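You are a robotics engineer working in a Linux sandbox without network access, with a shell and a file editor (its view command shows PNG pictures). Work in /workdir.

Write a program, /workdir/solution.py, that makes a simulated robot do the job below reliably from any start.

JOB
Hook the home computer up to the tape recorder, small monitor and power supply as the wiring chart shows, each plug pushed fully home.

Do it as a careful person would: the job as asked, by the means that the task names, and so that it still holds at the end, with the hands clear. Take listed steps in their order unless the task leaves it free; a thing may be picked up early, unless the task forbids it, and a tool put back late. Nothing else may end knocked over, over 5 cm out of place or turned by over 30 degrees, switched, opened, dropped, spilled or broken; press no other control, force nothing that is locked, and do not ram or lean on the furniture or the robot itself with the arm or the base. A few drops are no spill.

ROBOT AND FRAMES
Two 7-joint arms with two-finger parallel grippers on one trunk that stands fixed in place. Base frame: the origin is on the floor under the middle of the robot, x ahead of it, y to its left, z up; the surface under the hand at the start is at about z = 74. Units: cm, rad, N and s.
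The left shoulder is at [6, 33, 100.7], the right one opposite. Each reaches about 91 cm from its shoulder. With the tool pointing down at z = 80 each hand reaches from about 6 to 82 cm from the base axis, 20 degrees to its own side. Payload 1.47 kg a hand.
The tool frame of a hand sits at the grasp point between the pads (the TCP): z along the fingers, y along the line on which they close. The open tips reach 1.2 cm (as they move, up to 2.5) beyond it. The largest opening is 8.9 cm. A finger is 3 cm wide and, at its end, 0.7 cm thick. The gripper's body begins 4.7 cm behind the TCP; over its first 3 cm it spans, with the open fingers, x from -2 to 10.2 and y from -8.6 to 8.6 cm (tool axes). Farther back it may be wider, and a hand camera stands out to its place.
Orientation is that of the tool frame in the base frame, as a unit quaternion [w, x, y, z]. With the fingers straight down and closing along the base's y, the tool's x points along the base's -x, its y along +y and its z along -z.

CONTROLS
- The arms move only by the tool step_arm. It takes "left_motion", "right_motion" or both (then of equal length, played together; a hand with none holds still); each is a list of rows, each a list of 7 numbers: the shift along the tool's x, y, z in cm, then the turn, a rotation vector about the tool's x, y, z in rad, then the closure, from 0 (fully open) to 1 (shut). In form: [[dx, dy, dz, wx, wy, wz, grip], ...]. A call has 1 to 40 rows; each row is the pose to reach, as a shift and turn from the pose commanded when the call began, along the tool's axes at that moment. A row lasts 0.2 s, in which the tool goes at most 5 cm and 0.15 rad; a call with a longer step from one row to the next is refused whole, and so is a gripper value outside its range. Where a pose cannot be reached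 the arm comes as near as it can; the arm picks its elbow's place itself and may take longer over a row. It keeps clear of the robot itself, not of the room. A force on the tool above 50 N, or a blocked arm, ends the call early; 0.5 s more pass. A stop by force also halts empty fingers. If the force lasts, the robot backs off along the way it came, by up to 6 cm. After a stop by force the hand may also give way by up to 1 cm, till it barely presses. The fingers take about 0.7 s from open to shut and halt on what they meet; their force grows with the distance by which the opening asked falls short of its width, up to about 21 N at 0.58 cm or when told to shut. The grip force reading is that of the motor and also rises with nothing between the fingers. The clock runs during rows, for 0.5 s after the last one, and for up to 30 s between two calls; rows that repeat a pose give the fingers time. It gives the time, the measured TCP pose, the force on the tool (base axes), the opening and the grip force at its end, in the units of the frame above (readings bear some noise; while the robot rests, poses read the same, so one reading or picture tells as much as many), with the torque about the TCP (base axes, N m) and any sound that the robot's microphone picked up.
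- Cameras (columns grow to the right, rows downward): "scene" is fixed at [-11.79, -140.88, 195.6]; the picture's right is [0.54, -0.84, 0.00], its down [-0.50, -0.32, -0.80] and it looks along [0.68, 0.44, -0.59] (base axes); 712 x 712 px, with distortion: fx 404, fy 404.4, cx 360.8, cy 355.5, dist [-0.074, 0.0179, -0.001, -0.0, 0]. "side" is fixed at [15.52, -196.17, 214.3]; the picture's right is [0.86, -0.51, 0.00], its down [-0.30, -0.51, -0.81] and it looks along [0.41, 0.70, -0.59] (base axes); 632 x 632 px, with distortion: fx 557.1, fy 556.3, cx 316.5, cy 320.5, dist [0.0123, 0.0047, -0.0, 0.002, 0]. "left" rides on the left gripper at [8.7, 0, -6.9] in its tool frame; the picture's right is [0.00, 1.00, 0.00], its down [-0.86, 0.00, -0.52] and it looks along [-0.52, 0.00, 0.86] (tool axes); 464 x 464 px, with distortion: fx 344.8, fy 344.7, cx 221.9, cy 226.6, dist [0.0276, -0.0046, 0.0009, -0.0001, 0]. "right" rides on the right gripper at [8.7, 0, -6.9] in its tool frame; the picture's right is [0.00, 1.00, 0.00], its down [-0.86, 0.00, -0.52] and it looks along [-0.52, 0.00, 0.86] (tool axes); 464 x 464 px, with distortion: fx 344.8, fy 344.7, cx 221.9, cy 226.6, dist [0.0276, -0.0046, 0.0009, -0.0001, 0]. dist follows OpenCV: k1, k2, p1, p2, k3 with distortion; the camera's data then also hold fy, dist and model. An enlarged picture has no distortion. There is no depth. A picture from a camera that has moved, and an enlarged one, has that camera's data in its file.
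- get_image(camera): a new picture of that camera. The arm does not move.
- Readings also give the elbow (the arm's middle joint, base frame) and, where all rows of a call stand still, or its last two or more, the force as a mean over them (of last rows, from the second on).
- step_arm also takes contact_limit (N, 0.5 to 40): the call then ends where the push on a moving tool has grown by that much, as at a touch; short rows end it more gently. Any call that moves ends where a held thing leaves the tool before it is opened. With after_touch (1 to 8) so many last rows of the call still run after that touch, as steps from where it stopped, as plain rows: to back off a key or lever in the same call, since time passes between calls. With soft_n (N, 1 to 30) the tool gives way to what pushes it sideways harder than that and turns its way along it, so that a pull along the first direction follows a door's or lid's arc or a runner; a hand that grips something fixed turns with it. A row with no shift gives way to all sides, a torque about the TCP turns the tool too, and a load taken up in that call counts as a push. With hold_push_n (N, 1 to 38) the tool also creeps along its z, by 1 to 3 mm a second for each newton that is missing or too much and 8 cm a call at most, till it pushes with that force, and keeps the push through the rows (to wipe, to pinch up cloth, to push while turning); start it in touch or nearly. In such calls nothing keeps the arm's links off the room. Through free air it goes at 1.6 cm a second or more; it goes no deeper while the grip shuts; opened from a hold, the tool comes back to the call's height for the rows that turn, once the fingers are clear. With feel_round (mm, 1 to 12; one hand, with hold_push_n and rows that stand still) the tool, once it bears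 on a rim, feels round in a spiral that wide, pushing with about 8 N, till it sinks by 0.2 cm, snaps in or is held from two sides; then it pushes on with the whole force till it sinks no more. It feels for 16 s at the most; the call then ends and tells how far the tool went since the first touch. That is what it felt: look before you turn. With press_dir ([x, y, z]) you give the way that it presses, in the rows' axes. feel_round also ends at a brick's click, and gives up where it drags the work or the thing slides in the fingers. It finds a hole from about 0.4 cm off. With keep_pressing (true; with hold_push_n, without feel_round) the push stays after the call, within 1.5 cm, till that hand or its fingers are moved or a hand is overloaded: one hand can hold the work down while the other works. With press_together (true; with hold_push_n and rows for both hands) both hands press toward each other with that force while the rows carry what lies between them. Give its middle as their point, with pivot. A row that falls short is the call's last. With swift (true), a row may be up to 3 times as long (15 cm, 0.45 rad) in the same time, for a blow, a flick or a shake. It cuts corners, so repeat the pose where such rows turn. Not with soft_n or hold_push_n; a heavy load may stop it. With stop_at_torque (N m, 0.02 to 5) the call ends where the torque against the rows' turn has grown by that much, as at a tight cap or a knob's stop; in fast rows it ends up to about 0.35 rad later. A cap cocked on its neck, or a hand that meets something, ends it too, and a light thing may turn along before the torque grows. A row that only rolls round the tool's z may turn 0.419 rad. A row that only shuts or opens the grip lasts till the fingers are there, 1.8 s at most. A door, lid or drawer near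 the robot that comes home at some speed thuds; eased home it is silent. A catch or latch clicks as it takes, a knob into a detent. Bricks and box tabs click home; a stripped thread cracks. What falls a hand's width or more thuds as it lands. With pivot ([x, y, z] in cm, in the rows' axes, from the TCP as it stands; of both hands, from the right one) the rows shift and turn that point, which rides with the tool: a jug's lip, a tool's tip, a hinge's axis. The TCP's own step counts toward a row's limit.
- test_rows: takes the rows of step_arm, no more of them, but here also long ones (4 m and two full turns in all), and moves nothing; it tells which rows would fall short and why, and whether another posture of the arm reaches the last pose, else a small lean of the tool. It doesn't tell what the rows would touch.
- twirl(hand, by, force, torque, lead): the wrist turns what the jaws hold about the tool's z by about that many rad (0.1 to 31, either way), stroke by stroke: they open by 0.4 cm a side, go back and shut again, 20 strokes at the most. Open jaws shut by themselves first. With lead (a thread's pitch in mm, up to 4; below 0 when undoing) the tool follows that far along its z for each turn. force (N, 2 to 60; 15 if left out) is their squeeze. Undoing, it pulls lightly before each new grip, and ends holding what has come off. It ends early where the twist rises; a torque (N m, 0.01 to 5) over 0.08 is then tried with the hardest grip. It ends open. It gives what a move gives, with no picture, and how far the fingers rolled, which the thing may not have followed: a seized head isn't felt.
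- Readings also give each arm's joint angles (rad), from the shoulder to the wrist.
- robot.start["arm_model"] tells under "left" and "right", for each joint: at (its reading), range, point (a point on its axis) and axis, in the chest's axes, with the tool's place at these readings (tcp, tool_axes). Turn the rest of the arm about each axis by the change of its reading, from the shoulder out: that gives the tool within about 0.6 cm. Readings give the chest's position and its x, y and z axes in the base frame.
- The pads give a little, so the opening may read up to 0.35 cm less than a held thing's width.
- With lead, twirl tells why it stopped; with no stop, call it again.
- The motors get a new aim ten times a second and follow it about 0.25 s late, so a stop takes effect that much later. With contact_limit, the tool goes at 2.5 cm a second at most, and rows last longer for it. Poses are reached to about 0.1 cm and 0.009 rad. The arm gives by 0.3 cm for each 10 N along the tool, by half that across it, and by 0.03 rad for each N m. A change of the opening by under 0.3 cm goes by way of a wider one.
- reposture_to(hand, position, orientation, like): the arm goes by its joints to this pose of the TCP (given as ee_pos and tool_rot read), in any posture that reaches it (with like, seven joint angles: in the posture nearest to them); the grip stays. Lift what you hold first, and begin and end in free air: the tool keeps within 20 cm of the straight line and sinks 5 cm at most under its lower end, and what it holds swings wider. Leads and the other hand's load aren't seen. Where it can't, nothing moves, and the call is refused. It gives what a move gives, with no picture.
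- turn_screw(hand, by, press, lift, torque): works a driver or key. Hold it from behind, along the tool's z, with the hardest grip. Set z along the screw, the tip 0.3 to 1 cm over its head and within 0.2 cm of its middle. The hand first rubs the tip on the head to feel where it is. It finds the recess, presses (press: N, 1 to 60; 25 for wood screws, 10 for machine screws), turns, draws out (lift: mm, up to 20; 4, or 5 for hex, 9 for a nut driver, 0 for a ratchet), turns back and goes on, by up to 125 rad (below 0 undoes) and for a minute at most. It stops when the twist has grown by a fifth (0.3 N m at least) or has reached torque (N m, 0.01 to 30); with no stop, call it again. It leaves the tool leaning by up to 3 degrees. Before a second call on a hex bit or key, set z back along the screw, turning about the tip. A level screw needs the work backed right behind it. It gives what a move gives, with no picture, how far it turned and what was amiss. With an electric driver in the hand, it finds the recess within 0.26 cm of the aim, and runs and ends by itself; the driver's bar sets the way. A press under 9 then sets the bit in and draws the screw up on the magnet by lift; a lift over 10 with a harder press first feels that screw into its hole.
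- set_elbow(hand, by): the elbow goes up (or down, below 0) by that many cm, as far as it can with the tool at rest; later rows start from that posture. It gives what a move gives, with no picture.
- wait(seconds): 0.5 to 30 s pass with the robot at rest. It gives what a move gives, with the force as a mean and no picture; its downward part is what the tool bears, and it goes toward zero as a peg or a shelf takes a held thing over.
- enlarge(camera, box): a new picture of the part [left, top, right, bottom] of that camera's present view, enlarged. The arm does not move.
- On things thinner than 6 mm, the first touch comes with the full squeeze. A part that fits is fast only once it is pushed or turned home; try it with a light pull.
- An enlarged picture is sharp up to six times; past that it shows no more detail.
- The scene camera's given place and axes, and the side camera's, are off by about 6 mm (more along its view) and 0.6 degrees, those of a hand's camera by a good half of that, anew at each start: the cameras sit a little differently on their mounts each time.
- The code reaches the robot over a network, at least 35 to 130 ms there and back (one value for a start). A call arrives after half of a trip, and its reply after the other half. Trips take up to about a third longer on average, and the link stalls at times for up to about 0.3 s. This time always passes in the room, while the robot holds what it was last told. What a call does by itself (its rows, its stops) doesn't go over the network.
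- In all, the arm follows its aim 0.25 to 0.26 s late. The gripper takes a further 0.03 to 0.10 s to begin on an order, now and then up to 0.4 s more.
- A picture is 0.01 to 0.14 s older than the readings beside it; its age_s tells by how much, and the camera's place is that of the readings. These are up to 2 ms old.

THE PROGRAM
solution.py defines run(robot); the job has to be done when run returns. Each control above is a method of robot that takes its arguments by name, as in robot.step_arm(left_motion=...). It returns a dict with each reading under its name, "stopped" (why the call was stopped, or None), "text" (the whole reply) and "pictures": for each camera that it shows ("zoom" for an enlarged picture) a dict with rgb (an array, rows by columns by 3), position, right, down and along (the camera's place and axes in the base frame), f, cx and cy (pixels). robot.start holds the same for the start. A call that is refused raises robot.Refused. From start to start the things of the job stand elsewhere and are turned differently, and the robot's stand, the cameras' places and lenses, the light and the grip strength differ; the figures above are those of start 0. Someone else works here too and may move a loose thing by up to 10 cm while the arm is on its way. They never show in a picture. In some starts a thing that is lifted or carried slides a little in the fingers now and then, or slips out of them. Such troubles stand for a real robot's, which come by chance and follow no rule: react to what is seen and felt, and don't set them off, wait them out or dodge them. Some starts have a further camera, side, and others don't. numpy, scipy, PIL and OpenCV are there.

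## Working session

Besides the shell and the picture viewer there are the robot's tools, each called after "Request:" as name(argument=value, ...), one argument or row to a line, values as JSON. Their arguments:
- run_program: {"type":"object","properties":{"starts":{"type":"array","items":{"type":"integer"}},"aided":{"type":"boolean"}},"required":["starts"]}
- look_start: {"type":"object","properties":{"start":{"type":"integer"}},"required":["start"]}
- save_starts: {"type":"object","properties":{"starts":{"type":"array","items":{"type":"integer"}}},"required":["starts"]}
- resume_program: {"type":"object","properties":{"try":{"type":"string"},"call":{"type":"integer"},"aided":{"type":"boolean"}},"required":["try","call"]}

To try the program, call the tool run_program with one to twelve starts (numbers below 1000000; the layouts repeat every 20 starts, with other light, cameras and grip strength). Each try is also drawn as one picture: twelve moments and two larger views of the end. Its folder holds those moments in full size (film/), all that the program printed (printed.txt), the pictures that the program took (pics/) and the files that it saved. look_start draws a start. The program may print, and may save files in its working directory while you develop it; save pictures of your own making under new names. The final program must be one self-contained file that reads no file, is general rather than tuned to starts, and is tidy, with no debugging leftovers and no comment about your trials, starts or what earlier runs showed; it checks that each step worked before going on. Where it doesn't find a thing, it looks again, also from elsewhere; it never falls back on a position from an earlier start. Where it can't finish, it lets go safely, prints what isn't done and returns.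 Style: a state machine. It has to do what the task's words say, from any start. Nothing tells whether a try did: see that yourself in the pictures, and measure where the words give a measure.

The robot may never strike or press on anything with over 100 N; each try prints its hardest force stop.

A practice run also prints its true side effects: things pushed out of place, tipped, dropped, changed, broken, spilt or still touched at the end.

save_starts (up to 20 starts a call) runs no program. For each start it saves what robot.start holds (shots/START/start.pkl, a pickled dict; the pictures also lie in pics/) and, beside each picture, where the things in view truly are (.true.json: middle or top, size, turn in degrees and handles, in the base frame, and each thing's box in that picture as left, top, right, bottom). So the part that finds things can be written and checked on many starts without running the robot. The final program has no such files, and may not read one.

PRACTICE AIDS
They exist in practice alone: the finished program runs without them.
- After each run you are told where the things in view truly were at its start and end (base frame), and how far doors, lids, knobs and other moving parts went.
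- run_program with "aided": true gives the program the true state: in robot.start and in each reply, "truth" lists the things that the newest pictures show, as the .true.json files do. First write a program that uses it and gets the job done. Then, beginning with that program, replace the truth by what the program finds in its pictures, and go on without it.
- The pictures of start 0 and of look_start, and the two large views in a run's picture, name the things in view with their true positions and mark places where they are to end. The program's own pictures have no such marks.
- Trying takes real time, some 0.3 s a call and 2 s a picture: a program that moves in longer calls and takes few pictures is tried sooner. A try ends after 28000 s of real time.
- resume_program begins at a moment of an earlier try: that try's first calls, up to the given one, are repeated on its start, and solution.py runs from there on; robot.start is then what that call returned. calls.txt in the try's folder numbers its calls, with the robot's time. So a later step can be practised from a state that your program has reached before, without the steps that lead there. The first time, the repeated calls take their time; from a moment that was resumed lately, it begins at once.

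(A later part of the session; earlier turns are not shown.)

```bash
cd /workdir; mkdir -p dev view; cat > dev/mont.py <<'E'
import pickle,numpy as np,cv2,json
for g in range(4):
    rows=[]
    tiles=[]
    for s in range(g*5,g*5+5):
        d=pickle.load(open(f'shots/{s}/start.pkl','rb'))
        t=np.hstack([d['pictures'][c]['rgb'][::-1,::-1] for c in ('left','right')]).copy()
        cv2.putText(t,str(s),(5,25),0,1,(255,0,0),2)
        tiles.append(t)
    tiles.append(np.zeros_like(t))
    im=np.vstack([np.hstack(tiles[i:i+2]) for i in (0,2,4)])
    cv2.imwrite(f'view/m{g}.png',im[:,:,::-1])
for s in range(20):
    d=pickle.load(open(f'shots/{s}/start.pkl','rb'))
    print(s,d['left_ee_pos'],d['right_ee_pos'],d['left_tool_rot'],d['chest position'],list(d['pictures']),[(d['pictures'][c]['f'],d['pictures'][c]['rgb'].shape[0]) for c in ('left','right')])
    seen={}
    for c in d['pictures']:
        for t in json.load(open(f'shots/{s}/pics/000_{c}.true.json'))['things']:
            seen[(t['name'],tuple(t['centre']))]=t
    for t in seen.values():
        if 'lead' in t['name']: continue
        print('    ',t['name'],t['centre'],t.get('size'),t.get('yaw'),t.get('foot_top_z'))
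E
python3 dev/mont.py
```

```text
0 [40.75, 21.92, 110.08] [44.88, -11.3, 102.51] [0.0, 0.0, 1.0, 0.0] [0.01, 0.02, 100.72] ['scene', 'right', 'left', 'side'] [(344.8, 464), (344.8, 464)]
     white plug [59.1, 31.2, 74.6] [1.4, 1.2, 5.2] -91.0 [74.0, 75.2]
     white plug [58.4, 20.8, 74.6] [1.4, 1.2, 5.2] -82.0 [74.0, 75.2]
     red plug [62.3, 36.9, 74.6] [1.4, 1.2, 5.2] -105.0 [74.0, 75.2]
     red plug [55.0, 16.0, 74.6] [1.4, 1.2, 5.2] -98.0 [74.0, 75.2]
     yellow plug [58.0, 7.0, 74.6] [1.4, 1.2, 4.8] -102.0 [74.0, 75.2]
     yellow plug [51.3, -23.3, 74.6] [1.4, 1.2, 4.8] -102.0 [74.0, 75.2]
     black plug [61.4, 0.5, 74.6] [1.4, 1.2, 4.8] -90.0 [74.0, 75.2]
     small monitor [75.7, -30.1, 84.5] [21.0, 22.4, 21.0] -100.0 [74.0, 95.0]
     power supply [80.5, -11.5, 78.5] [8.0, 19.0, 9.0] -90.0 [74.0, 83.0]
1 [40.54, 30.43, 105.66] [45.37, -9.19, 104.94] [0.0, 0.0, 1.0, 0.0] [-0.0, -0.0, 100.72] ['scene', 'right', 'left', 'side'] [(344.8, 464), (344.8, 464)]
     white plug [47.9, 34.2, 74.6] [1.4, 1.2, 5.2] -104.0 [74.0, 75.2]
     white plug [45.0, 22.6, 74.6] [1.4, 1.2, 5.2] -104.0 [74.0, 75.2]
     red plug [37.8, 36.1, 74.6] [1.4, 1.2, 5.2] -71.0 [74.0, 75.2]
     red plug [45.4, 13.8, 74.6] [1.4, 1.2, 5.2] -71.0 [74.0, 75.2]
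     yellow plug [45.6, 7.4, 74.6] [1.4, 1.2, 4.8] -99.0 [74.0, 75.2]
     yellow plug [40.9, -23.3, 74.6] [1.4, 1.2, 4.8] -99.0 [74.0, 75.2]
     black plug [49.3, -0.4, 74.6] [1.4, 1.2, 4.8] -87.0 [74.0, 75.2]
     power supply [68.9, -11.6, 78.5] [8.0, 19.0, 9.0] -87.0 [74.0, 83.0]
     small monitor [67.1, -28.6, 84.5] [21.0, 22.4, 21.0] -93.0 [74.0, 95.0]
     tape recorder [69.1, 35.8, 77.3] [14.0, 21.5, 6.5] -88.0 [74.0, 80.5]
     home computer [68.3, 10.4, 77.5] [30.0, 20.5, 6.9] -89.0 [74.0, 80.9]
2 [38.64, 25.45, 109.76] [38.69, -6.06, 105.13] [0.0, 0.0, 1.0, 0.0] [0.01, 0.01, 100.7] ['scene', 'right', 'left', 'side'] [(344.8, 464), (344.8, 464)]
     white plug [39.4, 33.4, 74.6] [1.4, 1.2, 5.2] -105.0 [74.0, 75.2]
     white plug [36.8, 22.4, 74.6] [1.4, 1.2, 5.2] -103.0 [74.0, 75.2]
     red plug [40.0, 41.0, 74.6] [1.4, 1.2, 5.2] -92.0 [74.0, 75.2]
     red plug [39.5, 18.7, 74.6] [1.4, 1.2, 5.2] -82.0 [74.0, 75.2]
     yellow plug [37.9, 6.0, 74.6] [1.4, 1.2, 4.8] -102.0 [74.0, 75.2]
     yellow plug [31.6, -24.3, 74.6] [1.4, 1.2, 4.8] -102.0 [74.0, 75.2]
     black plug [41.4, 0.5, 74.6] [1.4, 1.2, 4.8] -90.0 [74.0, 75.2]
     small monitor [55.3, -28.2, 84.5] [21.0, 22.4, 21.0] -88.0 [74.0, 95.0]
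     power supply [60.5, -11.5, 78.5] [8.0, 19.0, 9.0] -90.0 [74.0, 83.0]
     home computer [59.8, 10.0, 77.5] [30.0, 20.5, 6.9] -90.0 [74.0, 80.9]
     tape recorder [59.3, 34.5, 77.3] [14.0, 21.5, 6.5] -90.0 [74.0, 80.5]
3 [54.24, 36.01, 100.51] [44.93, -11.1, 105.45] [0.001, 0.001, 1.0, 0.0] [0.02, -0.01, 100.69] ['scene', 'right', 'left', 'side'] [(344.8, 464), (344.8, 464)]
     white plug [58.8, 32.4, 74.6] [1.4, 1.2, 5.2] -78.0 [74.0, 75.2]
     white plug [61.3, 20.6, 74.6] [1.4, 1.2, 5.2] -78.0 [74.0, 75.2]
     red plug [47.9, 35.3, 74.6] [1.4, 1.2, 5.2] -74.0 [74.0, 75.2]
     red plug [54.3, 12.6, 74.6] [1.4, 1.2, 5.2] -74.0 [74.0, 75.2]
     yellow plug [53.5, 7.4, 74.6] [1.4, 1.2, 4.8] -80.0 [74.0, 75.2]
     yellow plug [58.9, -23.1, 74.6] [1.4, 1.2, 4.8] -80.0 [74.0, 75.2]
     black plug [61.4, 0.5, 74.6] [1.4, 1.2, 4.8] -90.0 [74.0, 75.2]
     tape recorder [77.6, 34.6, 77.3] [14.0, 21.5, 6.5] -89.0 [74.0, 80.5]
     home computer [79.2, 9.6, 77.5] [30.0, 20.5, 6.9] -92.0 [74.0, 80.9]
     small monitor [78.8, -28.5, 84.5] [21.0, 22.4, 21.0] -90.0 [74.0, 95.0]
     power supply [80.5, -11.5, 78.5] [8.0, 19.0, 9.0] -90.0 [74.0, 83.0]
4 [49.98, 40.17, 106.72] [44.67, -12.1, 101.54] [0.0, 0.001, 1.0, 0.0] [0.01, -0.01, 100.7] ['scene', 'right', 'left', 'side'] [(344.8, 464), (344.8, 464)]
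     white plug [46.4, 24.5, 74.6] [1.4, 1.2, 5.2] -92.0 [74.0, 75.3]
     white plug [46.0, 12.5, 74.6] [1.4, 1.2, 5.2] -92.0 [74.0, 75.2]
     red plug [55.9, 44.1, 74.6] [1.4, 1.2, 5.2] -95.0 [74.0, 75.2]
     red plug [53.8, 20.7, 74.6] [1.4, 1.2, 5.2] -95.0 [74.0, 75.2]
     yellow plug [54.1, 12.6, 74.6] [1.4, 1.2, 4.8] -108.0 [74.0, 75.2]
     yellow plug [44.8, -16.9, 74.6] [1.4, 1.2, 4.8] -108.0 [74.0, 75.2]
     black plug [51.4, 0.5, 74.6] [1.4, 1.2, 4.8] -90.0 [74.0, 75.2]
     small monitor [68.6, -28.2, 84.5] [21.0, 22.4, 21.0] -91.0 [74.0, 95.0]
     power supply [70.5, -11.5, 78.5] [8.0, 19.0, 9.0] -90.0 [74.0, 83.0]
     tape recorder [69.3, 34.5, 77.3] [14.0, 21.5, 6.5] -90.0 [74.0, 80.5]
     home computer [69.0, 10.2, 77.5] [30.0, 20.5, 6.9] -92.0 [74.0, 80.9]
5 [45.19, 28.69, 104.17] [45.73, -7.03, 100.79] [0.0, 0.0, 1.0, 0.0] [-0.0, -0.01, 100.69] ['scene', 'right', 'left', 'side'] [(344.8, 464), (344.8, 464)]
     white plug [58.4, 35.0, 74.6] [1.4, 1.2, 5.2] -102.0 [74.0, 75.2]
     white plug [56.0, 23.3, 74.6] [1.4, 1.2, 5.2] -102.0 [74.0, 75.2]
     red plug [57.7, 39.6, 74.6] [1.4, 1.2, 5.2] -109.0 [74.0, 75.2]
     red plug [49.9, 17.4, 74.6] [1.4, 1.2, 5.2] -109.0 [74.0, 75.2]
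     yellow plug [49.3, 8.9, 74.6] [1.4, 1.2, 4.8] -75.0 [74.0, 75.2]
     yellow plug [57.4, -21.0, 74.6] [1.4, 1.2, 4.8] -75.0 [74.0, 75.2]
     black plug [58.5, 1.5, 74.6] [1.4, 1.2, 4.8] -93.0 [74.0, 75.2]
     power supply [77.1, -11.4, 78.5] [8.0, 19.0, 9.0] -93.0 [74.0, 83.0]
     small monitor [78.8, -28.5, 84.5] [21.0, 22.4, 21.0] -90.0 [74.0, 95.0]
     tape recorder [78.7, 33.8, 77.3] [14.0, 21.5, 6.5] -90.0 [74.0, 80.5]
     home computer [79.8, 10.0, 77.5] [30.0, 20.5, 6.9] -90.0 [74.0, 80.9]
6 [46.0, 28.02, 102.26] [45.38, -9.18, 104.48] [0.0, 0.0, 1.0, 0.0] [0.01, 0.01, 100.72] ['scene', 'right', 'left', 'side'] [(344.8, 464), (344.8, 464)]
     white plug [57.1, 35.2, 74.6] [1.4, 1.2, 5.2] -90.0 [74.0, 75.2]
     white plug [57.2, 23.2, 74.6] [1.4, 1.2, 5.2] -90.0 [74.0, 75.2]
     red plug [49.6, 34.8, 74.6] [1.4, 1.2, 5.2] -87.0 [74.0, 75.2]
     red plug [50.8, 11.3, 74.6] [1.4, 1.2, 5.2] -87.0 [74.0, 75.2]
     yellow plug [59.5, 7.6, 74.6] [1.4, 1.2, 4.8] -95.0 [74.0, 75.2]
     yellow plug [56.5, -23.2, 74.6] [1.4, 1.2, 4.8] -95.0 [74.0, 75.2]
     black plug [61.4, 0.5, 74.6] [1.4, 1.2, 4.8] -90.0 [74.0, 75.2]
     tape recorder [79.3, 34.5, 77.3] [14.0, 21.5, 6.5] -90.0 [74.0, 80.5]
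     power supply [80.5, -11.5, 78.5] [8.0, 19.0, 9.0] -90.0 [74.0, 83.0]
     small monitor [78.8, -28.5, 84.5] [21.0, 22.4, 21.0] -90.0 [74.0, 95.0]
     home computer [78.4, 10.4, 77.5] [30.0, 20.5, 6.9] -87.0 [74.0, 80.9]
7 [39.6, 23.92, 110.21] [45.31, -9.47, 101.88] [0.0, 0.0, 1.0, 0.0] [-0.01, -0.0, 100.69] ['scene', 'right', 'left', 'side'] [(344.8, 464), (344.8, 464)]
     white plug [40.5, 24.3, 74.6] [1.4, 1.2, 5.2] -85.0 [74.0, 75.2]
     white plug [41.8, 12.3, 74.6] [1.4, 1.2, 5.2] -84.0 [74.0, 75.2]
     red plug [41.8, 39.6, 74.6] [1.4, 1.2, 5.2] -94.0 [74.0, 75.2]
     red plug [40.2, 16.1, 74.6] [1.4, 1.2, 5.2] -93.0 [74.0, 75.2]
     yellow plug [32.0, 8.4, 74.6] [1.4, 1.2, 4.8] -84.0 [74.0, 75.2]
     yellow plug [35.0, -22.4, 74.6] [1.4, 1.2, 4.8] -84.0 [74.0, 75.2]
     black plug [38.7, 0.1, 74.6] [1.4, 1.2, 4.8] -90.0 [74.0, 75.2]
     power supply [57.9, -11.8, 78.5] [8.0, 19.0, 9.0] -90.0 [74.0, 83.0]
     small monitor [57.7, -29.7, 84.5] [21.0, 22.4, 21.0] -96.0 [74.0, 95.0]
     home computer [59.7, 9.7, 77.5] [30.0, 20.5, 6.9] -90.0 [74.0, 80.9]
     tape recorder [59.3, 34.5, 77.3] [14.0, 21.5, 6.5] -90.0 [74.0, 80.5]
8 [51.24, 40.34, 100.41] [54.24, -3.19, 103.97] [0.0, 0.0, 1.0, 0.0] [0.03, 0.0, 100.7] ['scene', 'right', 'left', 'side'] [(344.8, 464), (344.8, 464)]
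     white plug [38.3, 33.9, 74.6] [1.4, 1.2, 5.2] -71.0 [74.0, 75.2]
     white plug [42.1, 22.6, 74.6] [1.4, 1.2, 5.2] -71.0 [74.0, 75.2]
     red plug [37.1, 38.2, 74.6] [1.4, 1.2, 5.2] -80.0 [74.0, 75.2]
     red plug [41.1, 15.1, 74.6] [1.4, 1.2, 5.2] -80.0 [74.0, 75.2]
     yellow plug [38.2, 10.9, 74.6] [1.4, 1.2, 4.8] -106.0 [74.0, 75.2]
     yellow plug [29.5, -18.8, 74.6] [1.4, 1.2, 4.8] -106.0 [74.0, 75.2]
     black plug [39.4, 1.1, 74.6] [1.4, 1.2, 4.8] -93.0 [74.0, 75.2]
     tape recorder [59.3, 34.5, 77.3] [14.0, 21.5, 6.5] -90.0 [74.0, 80.5]
     power supply [57.9, -12.0, 78.5] [8.0, 19.0, 9.0] -93.0 [74.0, 83.0]
     home computer [59.5, 10.0, 77.5] [30.0, 20.5, 6.9] -90.0 [74.0, 80.9]
     small monitor [58.5, -28.8, 84.5] [21.0, 22.4, 21.0] -89.0 [74.0, 95.0]
     wiring chart [88.9, 14.3, 87.3] [42.0, 19.3, 26.5] -83.0 [74.0, 100.5]
9 [41.38, 20.72, 101.9] [44.35, -13.22, 104.35] [0.0, 0.0, 1.0, 0.0] [-0.0, 0.0, 100.69] ['scene', 'right', 'left', 'side'] [(344.8, 464), (344.8, 464)]
     white plug [58.6, 32.9, 74.6] [1.4, 1.2, 5.2] -89.0 [74.0, 75.2]
     white plug [58.8, 20.9, 74.6] [1.4, 1.2, 5.2] -89.0 [74.0, 75.2]
     red plug [49.5, 36.5, 74.6] [1.4, 1.2, 5.2] -69.0 [74.0, 75.2]
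     red plug [58.0, 14.5, 74.6] [1.4, 1.2, 5.2] -69.0 [74.0, 75.2]
     yellow plug [55.8, 5.3, 74.6] [1.4, 1.2, 4.8] -87.0 [74.0, 75.2]
     yellow plug [57.7, -25.6, 74.6] [1.4, 1.2, 4.8] -87.0 [74.0, 75.2]
     black plug [58.5, 0.0, 74.6] [1.4, 1.2, 4.8] -89.0 [74.0, 75.2]
     small monitor [76.0, -30.0, 84.5] [21.0, 22.4, 21.0] -99.0 [74.0, 95.0]
     power supply [77.9, -11.5, 78.5] [8.0, 19.0, 9.0] -89.0 [74.0, 83.0]
10 [39.57, 24.01, 111.19] [38.77, -5.51, 109.27] [0.0, 0.0, 1.0, 0.0] [-0.01, -0.01, 100.7] ['scene', 'right', 'left', 'side'] [(344.8, 464), (344.8, 464)]
     white plug [60.1, 35.0, 74.6] [1.4, 1.2, 5.2] -106.0 [74.0, 75.2]
     white plug [56.7, 24.4, 74.6] [1.4, 1.2, 5.2] -104.0 [74.0, 75.2]
     red plug [57.4, 41.4, 74.6] [1.4, 1.2, 5.2] -81.0 [74.0, 75.2]
     red plug [63.7, 18.8, 74.6] [1.4, 1.2, 5.2] -78.0 [74.0, 75.2]
     yellow plug [49.7, 10.2, 74.6] [1.4, 1.2, 4.8] -81.0 [74.0, 75.2]
     yellow plug [54.7, -20.4, 74.6] [1.4, 1.2, 4.8] -81.0 [74.0, 75.2]
     black plug [60.5, 0.3, 74.6] [1.4, 1.2, 4.8] -89.0 [74.0, 75.2]
11 [38.4, 25.81, 106.1] [38.89, -4.51, 108.57] [0.0, 0.0, 1.0, 0.0] [0.01, 0.01, 100.72] ['scene', 'right', 'left', 'side'] [(344.8, 464), (344.8, 464)]
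     white plug [57.0, 36.1, 74.6] [1.4, 1.2, 5.2] -78.0 [74.0, 75.2]
     white plug [59.5, 24.4, 74.6] [1.4, 1.2, 5.2] -78.0 [74.0, 75.2]
     red plug [50.2, 41.1, 74.6] [1.4, 1.2, 5.2] -70.0 [74.0, 75.2]
     red plug [58.3, 19.1, 74.6] [1.4, 1.2, 5.2] -70.0 [74.0, 75.2]
     yellow plug [54.7, 10.3, 74.6] [1.4, 1.2, 4.8] -92.0 [74.0, 75.2]
     yellow plug [53.9, -20.7, 74.6] [1.4, 1.2, 4.8] -92.0 [74.0, 75.2]
     black plug [61.4, 0.5, 74.6] [1.4, 1.2, 4.8] -90.0 [74.0, 75.2]
12 [48.45, 40.02, 101.88] [38.55, -6.9, 109.74] [0.0, 0.0, 1.0, 0.0] [-0.02, 0.01, 100.69] ['scene', 'right', 'left', 'side'] [(344.8, 464), (344.8, 464)]
     white plug [41.3, 32.3, 74.6] [1.4, 1.2, 5.2] -87.0 [74.0, 75.2]
     white plug [41.9, 20.3, 74.6] [1.4, 1.2, 5.2] -87.0 [74.0, 75.2]
     red plug [42.6, 39.3, 74.6] [1.4, 1.2, 5.2] -116.0 [74.0, 75.2]
     red plug [32.3, 18.3, 74.6] [1.4, 1.2, 5.2] -116.0 [74.0, 75.2]
     yellow plug [43.3, 6.5, 74.6] [1.4, 1.2, 4.8] -99.0 [74.0, 75.2]
     yellow plug [38.7, -24.2, 74.6] [1.4, 1.2, 4.8] -99.0 [74.0, 75.2]
     black plug [41.4, 0.5, 74.6] [1.4, 1.2, 4.8] -90.0 [74.0, 75.2]
     tape recorder [59.0, 33.8, 77.3] [14.0, 21.5, 6.5] -89.0 [74.0, 80.5]
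     small monitor [55.1, -27.6, 84.5] [21.0, 22.4, 21.0] -90.0 [74.0, 95.0]
     power supply [60.5, -11.5, 78.5] [8.0, 19.0, 9.0] -90.0 [74.0, 83.0]
     home computer [59.8, 10.0, 77.5] [30.0, 20.5, 6.9] -90.0 [74.0, 80.9]
13 [40.95, 38.63, 105.72] [46.26, -0.11, 100.26] [0.0, 0.0, 1.0, 0.0] [-0.01, 0.0, 100.69] ['scene', 'right', 'left', 'side'] [(344.8, 464), (344.8, 464)]
     white plug [49.9, 38.8, 74.6] [1.4, 1.2, 5.2] -110.0 [74.0, 75.2]
     white plug [44.7, 28.6, 74.6] [1.4, 1.2, 5.2] -110.0 [74.0, 75.2]
     red plug [46.0, 45.1, 74.6] [1.4, 1.2, 5.2] -74.0 [74.0, 75.2]
     red plug [49.0, 21.1, 74.6] [1.4, 1.2, 5.2] -78.0 [74.0, 75.2]
     yellow plug [41.8, 18.4, 74.6] [1.4, 1.2, 4.8] -87.0 [74.0, 75.2]
     yellow plug [43.6, -12.6, 74.6] [1.4, 1.2, 4.8] -87.0 [74.0, 75.2]
     black plug [51.4, 5.5, 74.6] [1.4, 1.2, 4.8] -90.0 [74.0, 75.2]
     power supply [70.5, -6.5, 78.5] [8.0, 19.0, 9.0] -90.0 [74.0, 83.0]
     small monitor [65.9, -24.4, 84.5] [21.0, 22.4, 21.0] -98.0 [74.0, 95.0]
     home computer [69.4, 14.5, 77.5] [30.0, 20.5, 6.9] -89.0 [74.0, 80.9]
     tape recorder [69.3, 39.5, 77.3] [14.0, 21.5, 6.5] -90.0 [74.0, 80.5]
14 [39.38, 24.32, 109.58] [44.47, -12.83, 100.47] [0.0, 0.0, 1.0, 0.0] [0.0, 0.02, 100.7] ['scene', 'right', 'left', 'side'] [(344.8, 464), (344.8, 464)]
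     white plug [40.6, 32.6, 74.7] [1.4, 1.2, 5.2] -71.0 [74.0, 75.3]
     white plug [45.3, 22.3, 74.6] [1.4, 1.2, 5.2] -66.0 [74.0, 75.2]
     red plug [47.7, 39.3, 74.6] [1.4, 1.2, 5.2] -92.0 [74.0, 75.2]
     red plug [46.7, 15.9, 74.6] [1.4, 1.2, 5.2] -91.0 [74.0, 75.2]
     yellow plug [35.7, 3.5, 74.6] [1.4, 1.2, 4.8] -70.0 [74.0, 75.2]
     yellow plug [46.4, -25.6, 74.6] [1.4, 1.2, 4.8] -70.0 [74.0, 75.2]
     black plug [46.4, 0.5, 74.6] [1.4, 1.2, 4.8] -90.0 [74.0, 75.2]
     small monitor [63.0, -28.3, 84.5] [21.0, 22.4, 21.0] -90.0 [74.0, 95.0]
     power supply [65.5, -11.5, 78.5] [8.0, 19.0, 9.0] -90.0 [74.0, 83.0]
     home computer [62.7, 9.2, 77.5] [30.0, 20.5, 6.9] -91.0 [74.0, 80.9]
     tape recorder [63.2, 33.6, 77.3] [14.0, 21.5, 6.5] -90.0 [74.0, 80.5]
15 [37.03, 37.32, 107.25] [38.93, -4.33, 108.48] [0.0, 0.0, 1.0, 0.0] [0.01, -0.01, 100.71] ['scene', 'right', 'left', 'side'] [(344.8, 464), (344.8, 464)]
     white plug [44.2, 44.8, 74.6] [1.4, 1.2, 5.2] -56.0 [74.0, 75.2]
     white plug [50.9, 34.8, 74.6] [1.4, 1.2, 5.2] -56.0 [74.0, 75.2]
     red plug [45.6, 50.1, 74.6] [1.4, 1.2, 5.2] -92.0 [74.0, 75.2]
     red plug [45.0, 26.6, 74.6] [1.4, 1.2, 5.2] -92.0 [74.0, 75.2]
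     yellow plug [54.0, 15.9, 74.6] [1.4, 1.2, 4.8] -94.0 [74.0, 75.2]
     yellow plug [50.0, -14.6, 74.6] [1.4, 1.2, 4.8] -102.0 [74.0, 75.2]
     black plug [56.2, 6.4, 74.6] [1.4, 1.2, 4.8] -132.0 [74.0, 75.2]
     small monitor [68.8, -18.5, 84.5] [21.0, 22.4, 21.0] -90.0 [74.0, 95.0]
     power supply [69.1, -1.3, 78.5] [8.0, 19.0, 9.0] -90.0 [74.0, 83.0]
     tape recorder [68.5, 44.7, 77.3] [14.0, 21.5, 6.5] -89.0 [74.0, 80.5]
16 [36.45, 39.03, 109.92] [46.12, -3.86, 101.22] [0.0, 0.0, 1.0, 0.0] [-0.01, 0.01, 100.68] ['scene', 'right', 'left', 'side'] [(344.8, 464), (344.8, 464)]
     white plug [38.9, 37.1, 74.6] [1.4, 1.2, 5.2] -89.0 [74.0, 75.2]
     white plug [39.1, 25.1, 74.6] [1.4, 1.2, 5.2] -89.0 [74.0, 75.2]
     red plug [33.9, 42.4, 74.6] [1.4, 1.2, 5.2] -76.0 [74.0, 75.2]
     red plug [39.7, 19.7, 74.6] [1.4, 1.2, 5.2] -76.0 [74.0, 75.2]
     yellow plug [28.1, 16.6, 74.6] [1.4, 1.2, 4.8] -70.0 [74.0, 75.2]
     yellow plug [38.8, -12.5, 74.6] [1.4, 1.2, 4.8] -70.0 [74.0, 75.2]
     black plug [37.1, 4.4, 74.6] [1.4, 1.2, 4.8] -87.0 [74.0, 75.2]
     power supply [56.9, -6.4, 78.5] [8.0, 19.0, 9.0] -87.0 [74.0, 83.0]
     small monitor [58.8, -23.5, 84.5] [21.0, 22.4, 21.0] -90.0 [74.0, 95.0]
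     home computer [59.8, 15.0, 77.5] [30.0, 20.5, 6.9] -90.0 [74.0, 80.9]
     tape recorder [59.3, 39.5, 77.3] [14.0, 21.5, 6.5] -90.0 [74.0, 80.5]
17 [41.71, 30.3, 106.17] [50.3, -3.13, 102.02] [0.001, 0.0, 1.0, 0.0] [0.01, 0.02, 100.68] ['scene', 'right', 'left', 'side'] [(344.8, 464), (344.8, 464)]
     white plug [44.6, 38.4, 74.6] [1.4, 1.2, 5.2] -97.0 [74.0, 75.2]
     white plug [43.1, 26.4, 74.6] [1.4, 1.2, 5.2] -97.0 [74.0, 75.2]
     red plug [34.2, 40.4, 74.6] [1.4, 1.2, 5.2] -84.0 [74.0, 75.2]
     red plug [36.7, 17.0, 74.6] [1.4, 1.2, 5.2] -84.0 [74.0, 75.2]
     yellow plug [41.4, 11.4, 74.6] [1.4, 1.2, 4.8] -93.0 [74.0, 75.2]
     yellow plug [39.7, -19.5, 74.6] [1.4, 1.2, 4.8] -93.0 [74.0, 75.2]
     black plug [43.5, 6.2, 74.6] [1.4, 1.2, 4.8] -91.0 [74.0, 75.2]
     power supply [62.4, -6.2, 78.5] [8.0, 19.0, 9.0] -91.0 [74.0, 83.0]
     small monitor [60.7, -24.6, 84.5] [21.0, 22.4, 21.0] -95.0 [74.0, 95.0]
     home computer [64.8, 15.0, 77.5] [30.0, 20.5, 6.9] -90.0 [74.0, 80.9]
     tape recorder [63.5, 39.4, 77.3] [14.0, 21.5, 6.5] -93.0 [74.0, 80.5]
18 [38.13, 26.2, 110.23] [38.96, -3.85, 108.98] [0.0, 0.0, 1.0, 0.0] [0.02, 0.01, 100.69] ['scene', 'right', 'left', 'side'] [(344.8, 464), (344.8, 464)]
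     white plug [43.8, 35.0, 74.6] [1.4, 1.2, 5.2] -78.0 [74.0, 75.2]
     white plug [45.9, 23.4, 74.6] [1.4, 1.2, 5.2] -81.0 [74.0, 75.2]
     red plug [44.2, 39.6, 74.6] [1.4, 1.2, 5.2] -87.0 [74.0, 75.2]
     red plug [47.8, 16.5, 74.6] [1.4, 1.2, 5.2] -84.0 [74.0, 75.2]
     yellow plug [34.7, 12.2, 74.6] [1.4, 1.2, 4.8] -72.0 [74.0, 75.2]
     yellow plug [44.5, -17.2, 74.6] [1.4, 1.2, 4.8] -72.0 [74.0, 75.2]
     black plug [46.4, 0.5, 74.6] [1.4, 1.2, 4.8] -90.0 [74.0, 75.2]
     small monitor [60.2, -28.7, 84.5] [21.0, 22.4, 21.0] -90.0 [74.0, 95.0]
     power supply [65.5, -11.5, 78.5] [8.0, 19.0, 9.0] -90.0 [74.0, 83.0]
     tape recorder [64.3, 34.5, 77.3] [14.0, 21.5, 6.5] -90.0 [74.0, 80.5]
     home computer [64.8, 10.0, 77.5] [30.0, 20.5, 6.9] -90.0 [74.0, 80.9]
19 [41.84, 28.67, 101.63] [38.53, -7.09, 109.02] [0.0, 0.0, 1.0, 0.0] [0.01, 0.0, 100.71] ['scene', 'right', 'left', 'side'] [(344.8, 464), (344.8, 464)]
     white plug [48.3, 35.9, 74.6] [1.4, 1.2, 5.2] -104.0 [74.0, 75.2]
     white plug [45.4, 24.2, 74.6] [1.4, 1.2, 5.2] -104.0 [74.0, 75.2]
     red plug [40.7, 39.2, 74.6] [1.4, 1.2, 5.2] -106.0 [74.0, 75.2]
     red plug [34.2, 16.7, 74.6] [1.4, 1.2, 5.2] -106.0 [74.0, 75.2]
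     yellow plug [45.1, 14.8, 74.6] [1.4, 1.2, 4.8] -103.0 [74.0, 75.2]
     yellow plug [37.9, -15.3, 74.6] [1.4, 1.2, 4.8] -103.0 [74.0, 75.2]
     black plug [43.2, 1.5, 74.6] [1.4, 1.2, 4.8] -92.0 [74.0, 75.2]
     tape recorder [64.3, 34.5, 77.3] [14.0, 21.5, 6.5] -90.0 [74.0, 80.5]
     home computer [64.8, 10.0, 77.5] [30.0, 20.5, 6.9] -90.0 [74.0, 80.9]
     power supply [61.9, -11.3, 78.5] [8.0, 19.0, 9.0] -92.0 [74.0, 83.0]
     small monitor [63.3, -29.4, 84.5] [21.0, 22.4, 21.0] -93.0 [74.0, 95.0]
```

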